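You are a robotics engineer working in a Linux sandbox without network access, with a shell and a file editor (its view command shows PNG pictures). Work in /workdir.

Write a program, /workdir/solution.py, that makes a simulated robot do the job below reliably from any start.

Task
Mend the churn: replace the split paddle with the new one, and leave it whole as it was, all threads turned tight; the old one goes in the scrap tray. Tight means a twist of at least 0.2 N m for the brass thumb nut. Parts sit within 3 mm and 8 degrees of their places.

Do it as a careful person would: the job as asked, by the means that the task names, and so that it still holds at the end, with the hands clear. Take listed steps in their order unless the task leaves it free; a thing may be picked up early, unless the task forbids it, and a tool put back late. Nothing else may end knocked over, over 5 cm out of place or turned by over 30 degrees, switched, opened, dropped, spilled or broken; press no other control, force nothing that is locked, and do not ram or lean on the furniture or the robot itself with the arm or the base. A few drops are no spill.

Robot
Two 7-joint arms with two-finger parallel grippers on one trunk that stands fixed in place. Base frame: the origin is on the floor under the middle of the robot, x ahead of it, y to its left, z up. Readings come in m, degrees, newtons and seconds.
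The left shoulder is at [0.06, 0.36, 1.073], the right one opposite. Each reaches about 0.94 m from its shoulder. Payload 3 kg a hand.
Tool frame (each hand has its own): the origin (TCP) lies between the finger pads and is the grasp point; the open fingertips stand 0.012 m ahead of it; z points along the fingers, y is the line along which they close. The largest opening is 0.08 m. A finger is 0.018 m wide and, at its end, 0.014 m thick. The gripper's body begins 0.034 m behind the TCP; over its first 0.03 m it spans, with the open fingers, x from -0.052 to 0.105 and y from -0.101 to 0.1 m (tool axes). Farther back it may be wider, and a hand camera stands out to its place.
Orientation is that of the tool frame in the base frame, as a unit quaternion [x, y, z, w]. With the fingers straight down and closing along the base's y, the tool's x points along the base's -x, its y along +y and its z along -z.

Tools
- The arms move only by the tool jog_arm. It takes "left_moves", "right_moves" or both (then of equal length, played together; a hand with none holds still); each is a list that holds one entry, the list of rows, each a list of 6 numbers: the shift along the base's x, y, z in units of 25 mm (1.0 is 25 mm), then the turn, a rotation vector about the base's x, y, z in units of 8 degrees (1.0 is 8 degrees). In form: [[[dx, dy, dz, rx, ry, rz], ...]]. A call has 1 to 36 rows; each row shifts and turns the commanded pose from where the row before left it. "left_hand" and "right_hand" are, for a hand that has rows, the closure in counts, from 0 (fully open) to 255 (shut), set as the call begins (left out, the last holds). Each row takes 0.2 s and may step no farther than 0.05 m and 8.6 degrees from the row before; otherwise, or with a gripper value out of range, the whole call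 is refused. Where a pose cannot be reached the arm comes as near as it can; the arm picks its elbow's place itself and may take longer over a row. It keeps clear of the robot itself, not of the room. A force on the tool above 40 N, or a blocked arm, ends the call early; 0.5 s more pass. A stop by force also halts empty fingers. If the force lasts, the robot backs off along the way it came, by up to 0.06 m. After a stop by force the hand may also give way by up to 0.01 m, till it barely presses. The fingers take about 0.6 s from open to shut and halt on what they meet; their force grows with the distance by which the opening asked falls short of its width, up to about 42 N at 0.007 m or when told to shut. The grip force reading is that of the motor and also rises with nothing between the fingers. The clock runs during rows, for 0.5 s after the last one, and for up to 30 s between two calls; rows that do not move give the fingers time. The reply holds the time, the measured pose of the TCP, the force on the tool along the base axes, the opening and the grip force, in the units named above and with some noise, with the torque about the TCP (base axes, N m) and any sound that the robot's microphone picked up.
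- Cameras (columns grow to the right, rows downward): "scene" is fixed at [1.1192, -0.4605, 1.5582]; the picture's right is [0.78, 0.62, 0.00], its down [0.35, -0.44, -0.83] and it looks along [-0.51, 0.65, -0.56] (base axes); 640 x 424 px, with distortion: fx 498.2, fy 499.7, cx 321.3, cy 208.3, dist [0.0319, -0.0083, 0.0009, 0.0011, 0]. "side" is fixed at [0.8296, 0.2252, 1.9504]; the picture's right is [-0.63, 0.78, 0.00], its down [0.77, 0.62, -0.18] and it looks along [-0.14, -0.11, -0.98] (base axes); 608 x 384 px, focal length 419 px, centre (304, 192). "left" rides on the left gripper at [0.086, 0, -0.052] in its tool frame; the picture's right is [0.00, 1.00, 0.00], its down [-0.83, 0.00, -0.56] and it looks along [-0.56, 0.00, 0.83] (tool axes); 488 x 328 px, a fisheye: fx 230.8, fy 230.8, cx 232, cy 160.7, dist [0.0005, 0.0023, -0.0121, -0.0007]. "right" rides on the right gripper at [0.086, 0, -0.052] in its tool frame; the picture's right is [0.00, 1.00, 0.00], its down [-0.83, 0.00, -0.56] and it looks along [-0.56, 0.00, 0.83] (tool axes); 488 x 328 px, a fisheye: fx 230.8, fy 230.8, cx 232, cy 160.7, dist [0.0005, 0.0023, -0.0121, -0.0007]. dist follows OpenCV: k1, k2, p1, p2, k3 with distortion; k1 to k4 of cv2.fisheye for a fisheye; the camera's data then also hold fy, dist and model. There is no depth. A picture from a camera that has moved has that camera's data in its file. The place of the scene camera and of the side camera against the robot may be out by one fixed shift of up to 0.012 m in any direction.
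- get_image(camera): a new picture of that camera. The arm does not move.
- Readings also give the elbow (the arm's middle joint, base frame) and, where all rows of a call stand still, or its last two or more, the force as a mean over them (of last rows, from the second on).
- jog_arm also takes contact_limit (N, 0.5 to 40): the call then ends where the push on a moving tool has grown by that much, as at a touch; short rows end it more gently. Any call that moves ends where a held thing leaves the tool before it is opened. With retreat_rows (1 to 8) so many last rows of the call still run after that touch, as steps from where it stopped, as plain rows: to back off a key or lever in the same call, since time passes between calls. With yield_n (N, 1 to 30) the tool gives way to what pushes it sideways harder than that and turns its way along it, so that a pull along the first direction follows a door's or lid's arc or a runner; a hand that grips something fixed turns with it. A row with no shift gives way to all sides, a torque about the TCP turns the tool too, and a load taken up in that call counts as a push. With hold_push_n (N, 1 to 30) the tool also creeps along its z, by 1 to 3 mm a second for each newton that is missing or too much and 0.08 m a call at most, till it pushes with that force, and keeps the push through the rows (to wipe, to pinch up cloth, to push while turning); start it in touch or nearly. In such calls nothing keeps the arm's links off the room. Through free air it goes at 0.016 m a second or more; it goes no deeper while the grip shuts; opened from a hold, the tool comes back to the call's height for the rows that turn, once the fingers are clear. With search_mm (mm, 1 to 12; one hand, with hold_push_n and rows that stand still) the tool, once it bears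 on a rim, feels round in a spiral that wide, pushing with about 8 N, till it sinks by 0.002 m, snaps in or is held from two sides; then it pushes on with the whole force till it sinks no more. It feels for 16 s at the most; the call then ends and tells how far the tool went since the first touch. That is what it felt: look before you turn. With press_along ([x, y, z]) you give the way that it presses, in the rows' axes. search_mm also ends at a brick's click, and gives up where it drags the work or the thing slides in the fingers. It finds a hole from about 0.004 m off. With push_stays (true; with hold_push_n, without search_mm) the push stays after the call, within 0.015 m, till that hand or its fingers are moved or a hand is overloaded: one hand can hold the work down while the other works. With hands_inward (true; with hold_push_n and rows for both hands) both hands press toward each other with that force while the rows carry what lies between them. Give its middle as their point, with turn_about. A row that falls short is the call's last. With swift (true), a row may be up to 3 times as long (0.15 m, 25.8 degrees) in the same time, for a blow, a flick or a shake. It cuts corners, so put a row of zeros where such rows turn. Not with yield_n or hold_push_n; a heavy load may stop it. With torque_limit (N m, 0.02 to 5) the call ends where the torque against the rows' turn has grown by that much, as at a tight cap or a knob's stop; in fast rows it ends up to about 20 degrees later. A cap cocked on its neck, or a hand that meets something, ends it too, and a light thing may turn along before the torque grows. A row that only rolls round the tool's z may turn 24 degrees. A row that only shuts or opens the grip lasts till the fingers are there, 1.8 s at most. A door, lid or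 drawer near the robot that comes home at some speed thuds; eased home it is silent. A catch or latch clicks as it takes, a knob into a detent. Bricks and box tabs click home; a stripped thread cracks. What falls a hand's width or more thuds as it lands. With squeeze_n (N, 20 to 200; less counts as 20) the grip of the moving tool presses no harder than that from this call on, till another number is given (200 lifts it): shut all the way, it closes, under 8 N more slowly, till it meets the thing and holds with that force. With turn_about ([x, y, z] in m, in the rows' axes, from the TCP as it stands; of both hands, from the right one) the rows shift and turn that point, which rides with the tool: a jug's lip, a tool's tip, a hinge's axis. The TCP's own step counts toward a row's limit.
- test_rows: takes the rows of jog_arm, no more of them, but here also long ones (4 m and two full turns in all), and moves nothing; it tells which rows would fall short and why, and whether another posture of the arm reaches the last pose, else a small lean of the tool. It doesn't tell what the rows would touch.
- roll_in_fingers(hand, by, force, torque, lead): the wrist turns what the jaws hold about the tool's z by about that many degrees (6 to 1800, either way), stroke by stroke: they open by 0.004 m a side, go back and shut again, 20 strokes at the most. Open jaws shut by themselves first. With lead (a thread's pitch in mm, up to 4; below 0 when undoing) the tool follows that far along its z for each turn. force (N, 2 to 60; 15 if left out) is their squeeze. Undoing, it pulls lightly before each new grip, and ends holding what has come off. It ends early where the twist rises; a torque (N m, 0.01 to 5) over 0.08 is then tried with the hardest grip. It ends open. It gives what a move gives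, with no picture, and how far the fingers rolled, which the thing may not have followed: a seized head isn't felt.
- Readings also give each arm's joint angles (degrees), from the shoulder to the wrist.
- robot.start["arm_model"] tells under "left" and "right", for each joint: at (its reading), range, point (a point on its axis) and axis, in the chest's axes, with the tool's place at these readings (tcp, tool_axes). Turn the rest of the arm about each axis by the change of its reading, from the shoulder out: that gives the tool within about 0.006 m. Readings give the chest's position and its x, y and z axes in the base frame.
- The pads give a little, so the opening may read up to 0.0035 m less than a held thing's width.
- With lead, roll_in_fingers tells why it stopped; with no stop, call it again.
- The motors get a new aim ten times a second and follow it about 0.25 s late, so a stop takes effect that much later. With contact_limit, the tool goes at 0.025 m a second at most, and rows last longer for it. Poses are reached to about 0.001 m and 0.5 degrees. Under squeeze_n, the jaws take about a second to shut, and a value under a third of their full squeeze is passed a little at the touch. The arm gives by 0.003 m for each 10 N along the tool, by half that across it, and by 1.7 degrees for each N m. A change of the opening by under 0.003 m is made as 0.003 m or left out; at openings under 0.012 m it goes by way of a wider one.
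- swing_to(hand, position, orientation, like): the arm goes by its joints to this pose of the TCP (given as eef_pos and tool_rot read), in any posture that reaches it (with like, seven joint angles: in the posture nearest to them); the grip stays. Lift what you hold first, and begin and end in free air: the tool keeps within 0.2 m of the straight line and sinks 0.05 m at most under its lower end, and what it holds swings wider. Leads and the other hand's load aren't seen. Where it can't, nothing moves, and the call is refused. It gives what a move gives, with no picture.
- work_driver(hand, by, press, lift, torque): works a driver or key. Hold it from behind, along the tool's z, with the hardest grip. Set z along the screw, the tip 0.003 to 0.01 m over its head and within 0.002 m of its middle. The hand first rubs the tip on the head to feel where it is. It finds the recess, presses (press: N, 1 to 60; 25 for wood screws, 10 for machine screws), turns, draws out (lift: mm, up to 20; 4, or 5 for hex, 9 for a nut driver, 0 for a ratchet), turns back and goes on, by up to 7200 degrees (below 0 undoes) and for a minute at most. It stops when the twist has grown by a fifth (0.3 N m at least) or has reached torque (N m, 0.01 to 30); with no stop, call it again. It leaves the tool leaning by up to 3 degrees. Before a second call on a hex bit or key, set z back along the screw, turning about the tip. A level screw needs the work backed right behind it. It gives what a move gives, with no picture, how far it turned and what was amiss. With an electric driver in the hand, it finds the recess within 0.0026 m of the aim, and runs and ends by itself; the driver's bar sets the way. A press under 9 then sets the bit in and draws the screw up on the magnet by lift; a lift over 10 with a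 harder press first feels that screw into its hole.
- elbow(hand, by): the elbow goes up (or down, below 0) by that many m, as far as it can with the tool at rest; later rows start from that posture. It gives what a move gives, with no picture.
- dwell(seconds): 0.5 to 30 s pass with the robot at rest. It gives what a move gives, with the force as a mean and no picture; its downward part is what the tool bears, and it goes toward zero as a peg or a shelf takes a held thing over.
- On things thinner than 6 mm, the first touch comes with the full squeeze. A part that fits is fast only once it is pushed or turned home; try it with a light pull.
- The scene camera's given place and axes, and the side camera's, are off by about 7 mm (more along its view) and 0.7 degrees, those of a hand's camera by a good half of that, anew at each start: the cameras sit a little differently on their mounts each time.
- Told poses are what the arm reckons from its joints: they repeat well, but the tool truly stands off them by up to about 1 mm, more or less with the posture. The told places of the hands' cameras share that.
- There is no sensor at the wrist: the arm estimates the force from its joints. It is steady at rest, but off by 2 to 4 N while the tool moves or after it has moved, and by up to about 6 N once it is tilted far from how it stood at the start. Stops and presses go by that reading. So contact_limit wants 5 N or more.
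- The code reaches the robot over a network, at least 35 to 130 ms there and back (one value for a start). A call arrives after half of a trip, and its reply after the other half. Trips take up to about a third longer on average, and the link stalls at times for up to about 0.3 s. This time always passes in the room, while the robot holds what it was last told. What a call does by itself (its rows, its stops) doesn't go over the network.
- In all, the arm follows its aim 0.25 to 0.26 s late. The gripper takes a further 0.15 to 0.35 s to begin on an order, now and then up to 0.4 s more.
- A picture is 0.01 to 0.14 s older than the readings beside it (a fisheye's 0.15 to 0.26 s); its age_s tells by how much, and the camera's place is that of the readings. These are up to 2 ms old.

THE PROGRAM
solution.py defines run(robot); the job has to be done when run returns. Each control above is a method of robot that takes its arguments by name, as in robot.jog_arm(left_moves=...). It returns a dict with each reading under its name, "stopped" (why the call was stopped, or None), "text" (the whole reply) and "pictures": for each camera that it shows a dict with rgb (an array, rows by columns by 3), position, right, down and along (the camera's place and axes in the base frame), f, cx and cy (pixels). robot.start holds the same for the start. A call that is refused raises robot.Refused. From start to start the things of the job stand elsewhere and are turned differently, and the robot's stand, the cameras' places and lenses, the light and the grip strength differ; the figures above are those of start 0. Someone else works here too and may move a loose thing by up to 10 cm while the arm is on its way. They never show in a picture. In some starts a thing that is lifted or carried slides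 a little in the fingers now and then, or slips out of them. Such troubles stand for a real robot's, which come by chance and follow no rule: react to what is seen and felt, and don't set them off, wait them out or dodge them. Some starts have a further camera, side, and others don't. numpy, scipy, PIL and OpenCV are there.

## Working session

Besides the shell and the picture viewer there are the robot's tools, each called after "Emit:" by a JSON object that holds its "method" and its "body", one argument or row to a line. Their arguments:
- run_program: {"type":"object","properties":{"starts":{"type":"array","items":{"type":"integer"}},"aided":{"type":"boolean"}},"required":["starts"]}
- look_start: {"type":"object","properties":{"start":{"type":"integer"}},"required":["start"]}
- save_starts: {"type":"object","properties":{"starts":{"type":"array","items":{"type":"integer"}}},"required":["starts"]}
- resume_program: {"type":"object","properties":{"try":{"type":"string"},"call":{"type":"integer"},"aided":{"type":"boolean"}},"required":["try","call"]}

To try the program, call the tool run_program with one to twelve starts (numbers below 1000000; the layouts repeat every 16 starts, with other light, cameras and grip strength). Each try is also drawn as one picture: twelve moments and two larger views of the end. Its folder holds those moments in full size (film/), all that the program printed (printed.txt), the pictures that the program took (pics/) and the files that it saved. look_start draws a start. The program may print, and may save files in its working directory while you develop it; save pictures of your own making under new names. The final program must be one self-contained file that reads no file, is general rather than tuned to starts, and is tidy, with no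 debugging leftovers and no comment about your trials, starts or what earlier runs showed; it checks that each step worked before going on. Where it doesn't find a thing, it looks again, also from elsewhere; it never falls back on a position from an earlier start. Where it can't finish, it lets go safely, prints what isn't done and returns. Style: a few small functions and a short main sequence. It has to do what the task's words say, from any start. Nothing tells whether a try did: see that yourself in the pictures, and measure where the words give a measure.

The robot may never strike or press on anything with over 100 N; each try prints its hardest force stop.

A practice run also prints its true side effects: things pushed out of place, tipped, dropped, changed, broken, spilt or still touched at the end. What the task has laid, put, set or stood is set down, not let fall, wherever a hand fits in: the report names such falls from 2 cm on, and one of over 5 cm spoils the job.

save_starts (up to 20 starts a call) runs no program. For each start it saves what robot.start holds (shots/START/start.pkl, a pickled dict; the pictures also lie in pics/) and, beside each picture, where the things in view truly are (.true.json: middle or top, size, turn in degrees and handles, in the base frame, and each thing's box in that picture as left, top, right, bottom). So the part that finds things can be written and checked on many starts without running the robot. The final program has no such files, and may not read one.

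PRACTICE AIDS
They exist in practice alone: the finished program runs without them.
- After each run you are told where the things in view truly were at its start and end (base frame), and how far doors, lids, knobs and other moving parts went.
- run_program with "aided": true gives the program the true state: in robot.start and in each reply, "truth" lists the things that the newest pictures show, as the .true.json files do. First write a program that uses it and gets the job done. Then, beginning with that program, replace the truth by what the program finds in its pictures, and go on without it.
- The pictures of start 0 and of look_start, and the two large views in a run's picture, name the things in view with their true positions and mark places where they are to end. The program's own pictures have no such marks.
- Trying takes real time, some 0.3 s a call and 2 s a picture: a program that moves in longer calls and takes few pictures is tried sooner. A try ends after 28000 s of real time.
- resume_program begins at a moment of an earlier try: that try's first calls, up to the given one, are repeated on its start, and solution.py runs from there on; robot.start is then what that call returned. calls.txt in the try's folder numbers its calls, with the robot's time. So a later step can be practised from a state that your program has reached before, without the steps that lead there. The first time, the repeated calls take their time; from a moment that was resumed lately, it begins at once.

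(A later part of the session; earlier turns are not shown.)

Emit:
{"method": "run_program", "body": {
  "starts": [144,145,146,147,148,149,150,151,152,161,177,193]
}}

```text
start 144: the program ran to its end; ended at 326 s after 185 calls; force stops 0; side effects: none; picture: runs/036_start144/film.png
truly, at the start (base frame, m): new paddle middle [0.77, -0.102, 0.882], turned -137.0 degrees; brass thumb nut middle [0.73, 0.05, 1.017], turned -90.0 degrees; split paddle middle [0.73, 0.05, 0.986], turned -90.0 degrees; scrap tray top [0.826, 0.339, 0.864], turned -118.0 degrees
truly, at the end (base frame, m): new paddle middle [0.73, 0.05, 0.986], turned -180.0 degrees; brass thumb nut middle [0.73, 0.05, 1.017], turned 67.0 degrees; split paddle middle [0.828, 0.338, 0.886], turned -88.0 degrees; scrap tray top [0.826, 0.339, 0.864], turned -118.0 degrees
truly, parts that move: keeper tray slides from 0 (shut) to 270 (open) mm: 0.1 at the start, 0.1 to 0.1 on the way, 0.1 at the end; ripening tomato tray slides from 0 (shut) to 270 (open) mm: 0 at the start, 0 to 0 on the way, 0 at the end; pippin tray slides from 0 (shut) to 270 (open) mm: 0 at the start, 0 to 0 on the way, 0 at the end; pearmain tray slides from 0 (shut) to 270 (open) mm: 0 at the start, 0 to 0 on the way, 0 at the end; winter lemon tray slides from 0 (shut) to 270 (open) mm: 0 at the start, 0 to 0 on the way, 0 at the end; early quince tray slides from 0 (shut) to 270 (open) mm: 0 at the start, 0 to 0 on the way, 0 at the end
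the thumb nut slipped out of the fingers; looking for it
The thumb nut is home and stands a twist of 0.54 N m.
The churn is mended.

start 145: the program ran to its end; ended at 300 s after 174 calls; force stops 0; side effects: none; picture: runs/036_start145/film.png
truly, at the start (base frame, m): new paddle middle [0.755, 0.025, 0.882], turned -69.0 degrees; brass thumb nut middle [0.73, 0.15, 1.017], turned -90.0 degrees; split paddle middle [0.73, 0.15, 0.986], turned -90.0 degrees; scrap tray top [0.784, 0.35, 0.864], turned -79.0 degrees
truly, at the end (base frame, m): new paddle middle [0.73, 0.15, 0.986], turned -90.0 degrees; brass thumb nut middle [0.73, 0.15, 1.017], turned 64.0 degrees; split paddle middle [0.783, 0.35, 0.886], turned -79.0 degrees; scrap tray top [0.784, 0.35, 0.864], turned -79.0 degrees
truly, parts that move: ripening tomato tray slides from 0 (shut) to 270 (open) mm: 0 at the start, 0 to 0 on the way, 0 at the end; keeper tray slides from 0 (shut) to 270 (open) mm: 0.1 at the start, 0.1 to 0.1 on the way, 0.1 at the end; winter lemon tray slides from 0 (shut) to 270 (open) mm: 0 at the start, 0 to 0 on the way, 0 at the end; early quince tray slides from 0 (shut) to 270 (open) mm: 0 at the start, 0 to 0 on the way, 0 at the end; pippin tray slides from 0 (shut) to 270 (open) mm: 0 at the start, 0 to 0 on the way, 0 at the end; pearmain tray slides from 0 (shut) to 270 (open) mm: 0 at the start, 0 to 0 on the way, 0 at the end
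The thumb nut is home and stands a twist of 0.36 N m.
The churn is mended.

start 146: the program ran to its end; ended at 331 s after 193 calls; force stops 0; side effects: none; picture: runs/036_start146/film.png
truly, at the start (base frame, m): new paddle middle [0.733, -0.116, 0.882], turned -20.0 degrees; brass thumb nut middle [0.68, 0.05, 1.017], turned -90.0 degrees; split paddle middle [0.68, 0.05, 0.986], turned -90.0 degrees; scrap tray top [0.814, 0.224, 0.864], turned -108.0 degrees; scrap tray middle [0.814, 0.224, 0.871], turned -108.0 degrees
truly, at the end (base frame, m): new paddle middle [0.68, 0.05, 0.986], turned 0.0 degrees; brass thumb nut middle [0.68, 0.05, 1.017], turned -39.0 degrees; split paddle middle [0.816, 0.225, 0.886], turned -77.0 degrees; scrap tray top [0.814, 0.224, 0.864], turned -108.0 degrees
truly, parts that move: ripening tomato tray slides from 0 (shut) to 270 (open) mm: 0 at the start, 0 to 0 on the way, 0 at the end; keeper tray slides from 0 (shut) to 270 (open) mm: 0.1 at the start, 0.1 to 0.1 on the way, 0.1 at the end; pippin tray slides from 0 (shut) to 270 (open) mm: 0 at the start, 0 to 0 on the way, 0 at the end; pearmain tray slides from 0 (shut) to 270 (open) mm: 0 at the start, 0 to 0 on the way, 0 at the end; produce scale pan slides from -1 (shut) to 14 (open) mm: 0 at the start, 0 to 0 on the way, 0 at the end; winter lemon tray slides from 0 (shut) to 270 (open) mm: 0 at the start, 0 to 0 on the way, 0 at the end; early quince tray slides from 0 (shut) to 270 (open) mm: 0 at the start, 0 to 0 on the way, 0 at the end
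The thumb nut is home and stands a twist of 0.52 N m.
The churn is mended.

start 147: the program ran to its end; ended at 331 s after 170 calls; force stops 0; side effects: none; picture: runs/036_start147/film.png
truly, at the start (base frame, m): new paddle middle [0.813, 0.051, 0.882], turned 109.0 degrees; brass thumb nut middle [0.68, 0.15, 1.017], turned -90.0 degrees; split paddle middle [0.68, 0.15, 0.986], turned -90.0 degrees; scrap tray top [0.761, 0.354, 0.864], turned -58.0 degrees
truly, at the end (base frame, m): new paddle middle [0.68, 0.15, 0.986], turned 90.0 degrees; brass thumb nut middle [0.68, 0.15, 1.017], turned 71.0 degrees; split paddle middle [0.761, 0.356, 0.886], turned -88.0 degrees; scrap tray top [0.761, 0.354, 0.864], turned -58.0 degrees
truly, parts that move: ripening tomato tray slides from 0 (shut) to 270 (open) mm: 0 at the start, 0 to 0 on the way, 0 at the end; keeper tray slides from 0 (shut) to 270 (open) mm: 0.1 at the start, 0.1 to 0.1 on the way, 0.1 at the end; winter lemon tray slides from 0 (shut) to 270 (open) mm: 0 at the start, 0 to 0 on the way, 0 at the end; early quince tray slides from 0 (shut) to 270 (open) mm: 0 at the start, 0 to 0 on the way, 0 at the end; pippin tray slides from 0 (shut) to 270 (open) mm: 0 at the start, 0 to 0 on the way, 0 at the end; pearmain tray slides from 0 (shut) to 270 (open) mm: 0 at the start, 0 to 0 on the way, 0 at the end; produce scale pan slides from -1 (shut) to 14 (open) mm: 0 at the start, 0 to 0 on the way, 0 at the end
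The thumb nut is home and stands a twist of 0.60 N m.
The churn is mended.

start 148: the program ran to its end; ended at 325 s after 188 calls; force stops 0; side effects: none; picture: runs/036_start148/film.png
truly, at the start (base frame, m): new paddle middle [0.802, -0.18, 0.882], turned 114.0 degrees; brass thumb nut middle [0.68, 0.05, 1.017], turned -90.0 degrees; split paddle middle [0.68, 0.05, 0.986], turned -90.0 degrees; scrap tray top [0.697, 0.249, 0.864], turned -93.0 degrees
truly, at the end (base frame, m): new paddle middle [0.68, 0.05, 0.986], turned 90.0 degrees; brass thumb nut middle [0.68, 0.05, 1.017], turned 83.0 degrees; split paddle middle [0.697, 0.253, 0.886], turned -93.0 degrees; scrap tray top [0.697, 0.249, 0.864], turned -93.0 degrees
truly, parts that move: ripening tomato tray slides from 0 (shut) to 270 (open) mm: 0 at the start, 0 to 0 on the way, 0 at the end; keeper tray slides from 0 (shut) to 270 (open) mm: 0.1 at the start, 0.1 to 0.1 on the way, 0.1 at the end; winter lemon tray slides from 0 (shut) to 270 (open) mm: 0 at the start, 0 to 0 on the way, 0 at the end; early quince tray slides from 0 (shut) to 270 (open) mm: 0 at the start, 0 to 0 on the way, 0 at the end; pippin tray slides from 0 (shut) to 270 (open) mm: 0 at the start, 0 to 0 on the way, 0 at the end; pearmain tray slides from 0 (shut) to 270 (open) mm: 0 at the start, 0 to 0 on the way, 0 at the end; produce scale pan slides from -1 (shut) to 14 (open) mm: 0 at the start, 0 to 0 on the way, 0 at the end
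the thumb nut slipped out of the fingers; looking for it
The thumb nut is home and stands a twist of 0.34 N m.
The churn is mended.

start 149: the program ran to its end; ended at 331 s after 180 calls; force stops 0; side effects: none; picture: runs/036_start149/film.png
truly, at the start (base frame, m): new paddle middle [0.67, -0.081, 0.882], turned 50.0 degrees; brass thumb nut middle [0.68, 0.05, 1.017], turned -90.0 degrees; split paddle middle [0.68, 0.05, 0.986], turned -90.0 degrees; scrap tray top [0.761, 0.342, 0.864], turned -101.0 degrees
truly, at the end (base frame, m): new paddle middle [0.68, 0.05, 0.986], turned 90.0 degrees; brass thumb nut middle [0.68, 0.05, 1.017], turned -34.0 degrees; split paddle middle [0.763, 0.343, 0.886], turned -101.0 degrees; scrap tray top [0.761, 0.342, 0.864], turned -101.0 degrees
truly, parts that move: ripening tomato tray slides from 0 (shut) to 270 (open) mm: 0 at the start, 0 to 0 on the way, 0 at the end; keeper tray slides from 0 (shut) to 270 (open) mm: 0.1 at the start, 0.1 to 0.1 on the way, 0.1 at the end; pippin tray slides from 0 (shut) to 270 (open) mm: 0 at the start, 0 to 0 on the way, 0 at the end; pearmain tray slides from 0 (shut) to 270 (open) mm: 0 at the start, 0 to 0 on the way, 0 at the end; winter lemon tray slides from 0 (shut) to 270 (open) mm: 0 at the start, 0 to 0 on the way, 0 at the end; early quince tray slides from 0 (shut) to 270 (open) mm: 0 at the start, 0 to 0 on the way, 0 at the end
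The thumb nut is home and stands a twist of 0.36 N m.
The churn is mended.

start 150: the program ran to its end; ended at 298 s after 174 calls; force stops 0; side effects: none; picture: runs/036_start150/film.png
truly, at the start (base frame, m): new paddle middle [0.747, -0.127, 0.882], turned -144.0 degrees; brass thumb nut middle [0.68, 0.15, 1.017], turned -90.0 degrees; split paddle middle [0.68, 0.15, 0.986], turned -90.0 degrees; scrap tray top [0.753, 0.389, 0.864], turned -99.0 degrees; scrap tray middle [0.753, 0.389, 0.871], turned -99.0 degrees
truly, at the end (base frame, m): new paddle middle [0.68, 0.15, 0.986], turned 180.0 degrees; brass thumb nut middle [0.68, 0.15, 1.017], turned 67.0 degrees; split paddle middle [0.756, 0.391, 0.886], turned -99.0 degrees; scrap tray top [0.753, 0.389, 0.864], turned -99.0 degrees
truly, parts that move: ripening tomato tray slides from 0 (shut) to 270 (open) mm: 0 at the start, 0 to 0 on the way, 0 at the end; keeper tray slides from 0 (shut) to 270 (open) mm: 0.1 at the start, 0.1 to 0.1 on the way, 0.1 at the end; winter lemon tray slides from 0 (shut) to 270 (open) mm: 0 at the start, 0 to 0 on the way, 0 at the end; early quince tray slides from 0 (shut) to 270 (open) mm: 0 at the start, 0 to 0 on the way, 0 at the end; pippin tray slides from 0 (shut) to 270 (open) mm: 0 at the start, 0 to 0 on the way, 0 at the end; pearmain tray slides from 0 (shut) to 270 (open) mm: 0 at the start, 0 to 0 on the way, 0 at the end
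The thumb nut is home and stands a twist of 0.42 N m.
The churn is mended.

start 151: the program ran to its end; ended at 358 s after 208 calls; force stops 0; side effects: none; picture: runs/036_start151/film.png
truly, at the start (base frame, m): new paddle middle [0.762, -0.095, 0.882], turned 129.0 degrees; brass thumb nut middle [0.68, 0.1, 1.017], turned -90.0 degrees; split paddle middle [0.68, 0.1, 0.986], turned -90.0 degrees; scrap tray top [0.788, 0.341, 0.864], turned -51.0 degrees
truly, at the end (base frame, m): new paddle middle [0.68, 0.1, 0.986], turned 90.0 degrees; brass thumb nut middle [0.68, 0.1, 1.017], turned 83.0 degrees; split paddle middle [0.79, 0.342, 0.886], turned -82.0 degrees; scrap tray top [0.788, 0.341, 0.864], turned -51.0 degrees
truly, parts that move: keeper tray slides from 0 (shut) to 270 (open) mm: 0.1 at the start, 0.1 to 0.1 on the way, 0.1 at the end; ripening tomato tray slides from 0 (shut) to 270 (open) mm: 0 at the start, 0 to 0 on the way, 0 at the end; pippin tray slides from 0 (shut) to 270 (open) mm: 0 at the start, 0 to 0 on the way, 0 at the end; pearmain tray slides from 0 (shut) to 270 (open) mm: 0 at the start, 0 to 0 on the way, 0 at the end; winter lemon tray slides from 0 (shut) to 270 (open) mm: 0 at the start, 0 to 0 on the way, 0 at the end; early quince tray slides from 0 (shut) to 270 (open) mm: 0 at the start, 0 to 0 on the way, 0 at the end
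the new paddle slipped out of the fingers; looking for it
The thumb nut is home and stands a twist of 0.56 N m.
The churn is mended.

start 152: the program ran to its end; ended at 303 s after 173 calls; force stops 0; side effects: none; picture: runs/036_start152/film.png
truly, at the start (base frame, m): new paddle middle [0.775, 0.135, 0.882], turned -154.0 degrees; brass thumb nut middle [0.63, 0.2, 1.017], turned -90.0 degrees; split paddle middle [0.63, 0.2, 0.986], turned -90.0 degrees; scrap tray top [0.65, 0.384, 0.864], turned -80.0 degrees
truly, at the end (base frame, m): new paddle middle [0.63, 0.2, 0.986], turned -90.0 degrees; brass thumb nut middle [0.63, 0.2, 1.017], turned 64.0 degrees; split paddle middle [0.65, 0.386, 0.886], turned -80.0 degrees; scrap tray top [0.65, 0.384, 0.864], turned -80.0 degrees
truly, parts that move: ripening tomato tray slides from 0 (shut) to 270 (open) mm: 0 at the start, 0 to 0 on the way, 0 at the end; keeper tray slides from 0 (shut) to 270 (open) mm: 0.1 at the start, 0.1 to 0.1 on the way, 0.1 at the end; winter lemon tray slides from 0 (shut) to 270 (open) mm: 0 at the start, 0 to 0 on the way, 0 at the end; early quince tray slides from 0 (shut) to 270 (open) mm: 0 at the start, 0 to 0 on the way, 0 at the end; pippin tray slides from 0 (shut) to 270 (open) mm: 0 at the start, 0 to 0 on the way, 0 at the end; pearmain tray slides from 0 (shut) to 270 (open) mm: 0 at the start, 0 to 0 on the way, 0 at the end; produce scale pan slides from -1 (shut) to 14 (open) mm: 0 at the start, 0 to 0 on the way, 0 at the end
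The thumb nut is home and stands a twist of 0.67 N m.
The churn is mended.

start 161: the program ran to its end; ended at 309 s after 180 calls; force stops 0; side effects: none; picture: runs/036_start161/film.png
truly, at the start (base frame, m): new paddle middle [0.755, 0.025, 0.882], turned -69.0 degrees; brass thumb nut middle [0.73, 0.15, 1.017], turned -90.0 degrees; split paddle middle [0.73, 0.15, 0.986], turned -90.0 degrees; scrap tray top [0.784, 0.35, 0.864], turned -79.0 degrees
truly, at the end (base frame, m): new paddle middle [0.73, 0.15, 0.986], turned 0.0 degrees; brass thumb nut middle [0.73, 0.15, 1.017], turned 69.0 degrees; split paddle middle [0.786, 0.353, 0.886], turned -79.0 degrees; scrap tray top [0.784, 0.35, 0.864], turned -79.0 degrees
truly, parts that move: ripening tomato tray slides from 0 (shut) to 270 (open) mm: 0 at the start, 0 to 0 on the way, 0 at the end; keeper tray slides from 0 (shut) to 270 (open) mm: 0.1 at the start, 0.1 to 0.1 on the way, 0.1 at the end; winter lemon tray slides from 0 (shut) to 270 (open) mm: 0 at the start, 0 to 0 on the way, 0 at the end; early quince tray slides from 0 (shut) to 270 (open) mm: 0 at the start, 0 to 0 on the way, 0 at the end; pippin tray slides from 0 (shut) to 270 (open) mm: 0 at the start, 0 to 0 on the way, 0 at the end; pearmain tray slides from 0 (shut) to 270 (open) mm: 0 at the start, 0 to 0 on the way, 0 at the end; produce scale pan slides from -1 (shut) to 14 (open) mm: 0 at the start, 0 to 0 on the way, 0 at the end
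The thumb nut is home and stands a twist of 0.54 N m.
The churn is mended.

start 177: the program ran to its end; ended at 300 s after 175 calls; force stops 0; side effects: none; picture: runs/036_start177/film.png
truly, at the start (base frame, m): new paddle middle [0.755, 0.025, 0.882], turned -69.0 degrees; brass thumb nut middle [0.73, 0.15, 1.017], turned -90.0 degrees; split paddle middle [0.73, 0.15, 0.986], turned -90.0 degrees; scrap tray top [0.784, 0.35, 0.864], turned -79.0 degrees; scrap tray middle [0.784, 0.35, 0.871], turned -79.0 degrees
truly, at the end (base frame, m): new paddle middle [0.73, 0.15, 0.986], turned -91.0 degrees; brass thumb nut middle [0.73, 0.15, 1.017], turned 56.0 degrees; split paddle middle [0.785, 0.349, 0.886], turned -79.0 degrees; scrap tray top [0.784, 0.35, 0.864], turned -79.0 degrees
truly, parts that move: ripening tomato tray slides from 0 (shut) to 270 (open) mm: 0 at the start, 0 to 0 on the way, 0 at the end; keeper tray slides from 0 (shut) to 270 (open) mm: 0.1 at the start, 0.1 to 0.1 on the way, 0.1 at the end; winter lemon tray slides from 0 (shut) to 270 (open) mm: 0 at the start, 0 to 0 on the way, 0 at the end; early quince tray slides from 0 (shut) to 270 (open) mm: 0 at the start, 0 to 0 on the way, 0 at the end; pippin tray slides from 0 (shut) to 270 (open) mm: 0 at the start, 0 to 0 on the way, 0 at the end; pearmain tray slides from 0 (shut) to 270 (open) mm: 0 at the start, 0 to 0 on the way, 0 at the end
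The thumb nut is home and stands a twist of 0.37 N m.
The churn is mended.

start 193: the program ran to its end; ended at 297 s after 177 calls; force stops 0; side effects: none; picture: runs/036_start193/film.png
truly, at the start (base frame, m): new paddle middle [0.755, 0.025, 0.882], turned -69.0 degrees; brass thumb nut middle [0.73, 0.15, 1.017], turned -90.0 degrees; split paddle middle [0.73, 0.15, 0.986], turned -90.0 degrees; scrap tray top [0.784, 0.35, 0.864], turned -79.0 degrees
truly, at the end (base frame, m): new paddle middle [0.73, 0.15, 0.986], turned -90.0 degrees; brass thumb nut middle [0.73, 0.15, 1.017], turned 61.0 degrees; split paddle middle [0.786, 0.35, 0.886], turned -78.0 degrees; scrap tray top [0.784, 0.35, 0.864], turned -79.0 degrees
truly, parts that move: ripening tomato tray slides from 0 (shut) to 270 (open) mm: 0 at the start, 0 to 0 on the way, 0 at the end; keeper tray slides from 0 (shut) to 270 (open) mm: 0.1 at the start, 0.1 to 0.1 on the way, 0.1 at the end; winter lemon tray slides from 0 (shut) to 270 (open) mm: 0 at the start, 0 to 0 on the way, 0 at the end; early quince tray slides from 0 (shut) to 270 (open) mm: 0 at the start, 0 to 0 on the way, 0 at the end; pippin tray slides from 0 (shut) to 270 (open) mm: 0 at the start, 0 to 0 on the way, 0 at the end; pearmain tray slides from 0 (shut) to 270 (open) mm: 0 at the start, 0 to 0 on the way, 0 at the end
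The thumb nut is home and stands a twist of 0.33 N m.
The churn is mended.
```

View /workdir/runs/036_start151/film.png

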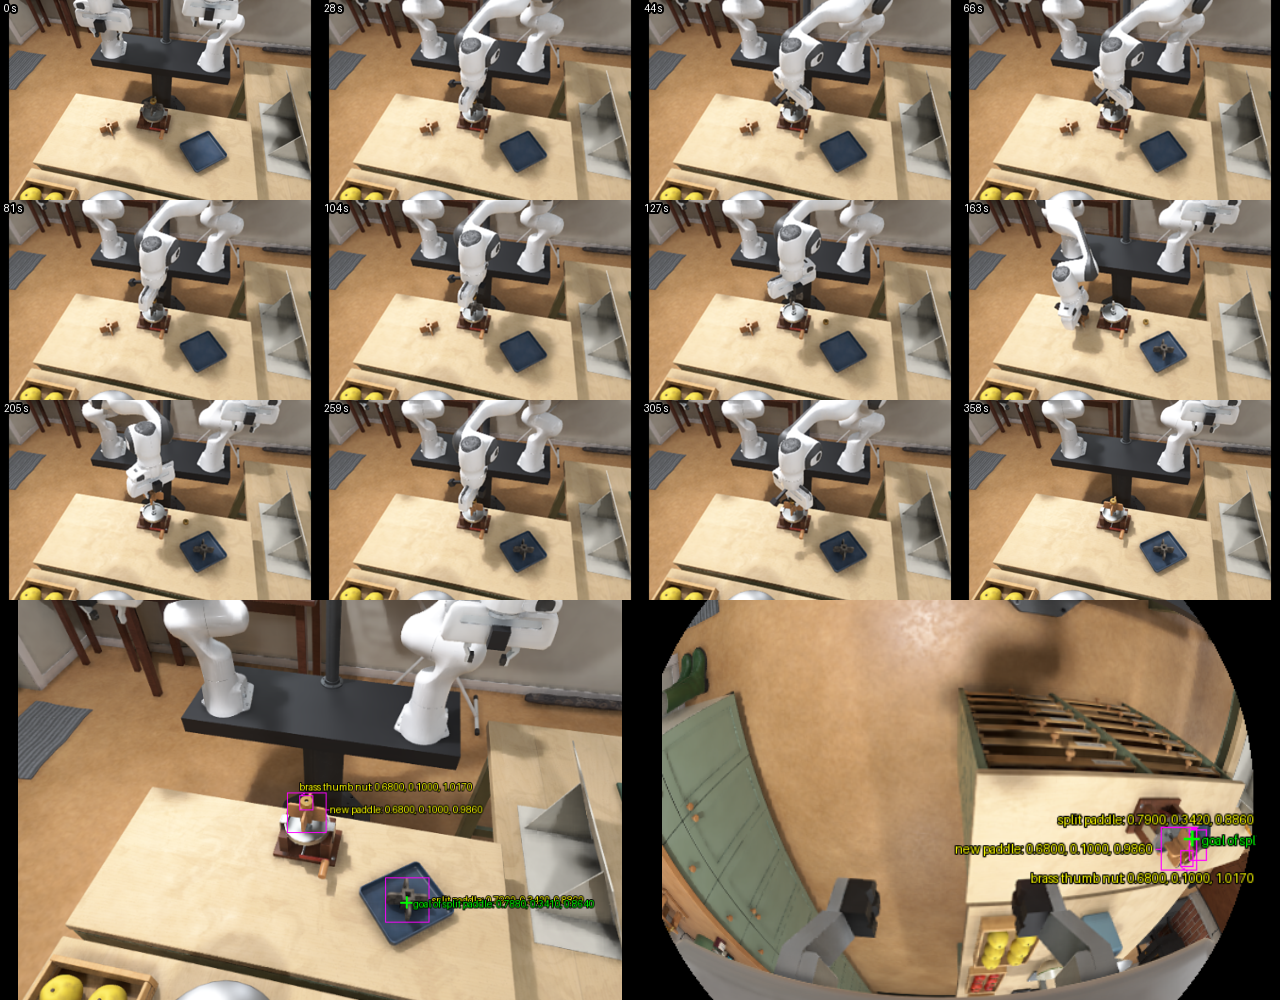

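```bash
cd /workdir; cmp solution.py dev/final_b.py && cmp solution.py runs/036_start193/solution.py && echo same; grep -nE "truth|pickle|open\(|imwrite|imread|\.save|TODO|debug|start [0-9]" solution.py; python3 -m pyflakes solution.py 2>&1 | head -3; grep -l slipped runs/03[456]_*/printed.txt | wc -l; grep -h slipped runs/03[456]_*/printed.txt | sort | uniq -c; grep -ho "twist of [0-9.]*" runs/03[456]_*/printed.txt | sort | sed -n '1p;$p'
```

```text
same
python3.13: No module named pyflakes
7
      2 the new paddle slipped out of the fingers; looking for it
      2 the split paddle slipped out of the fingers; looking for it
      3 the thumb nut slipped out of the fingers; looking for it
twist of 0.28
twist of 0.67
```

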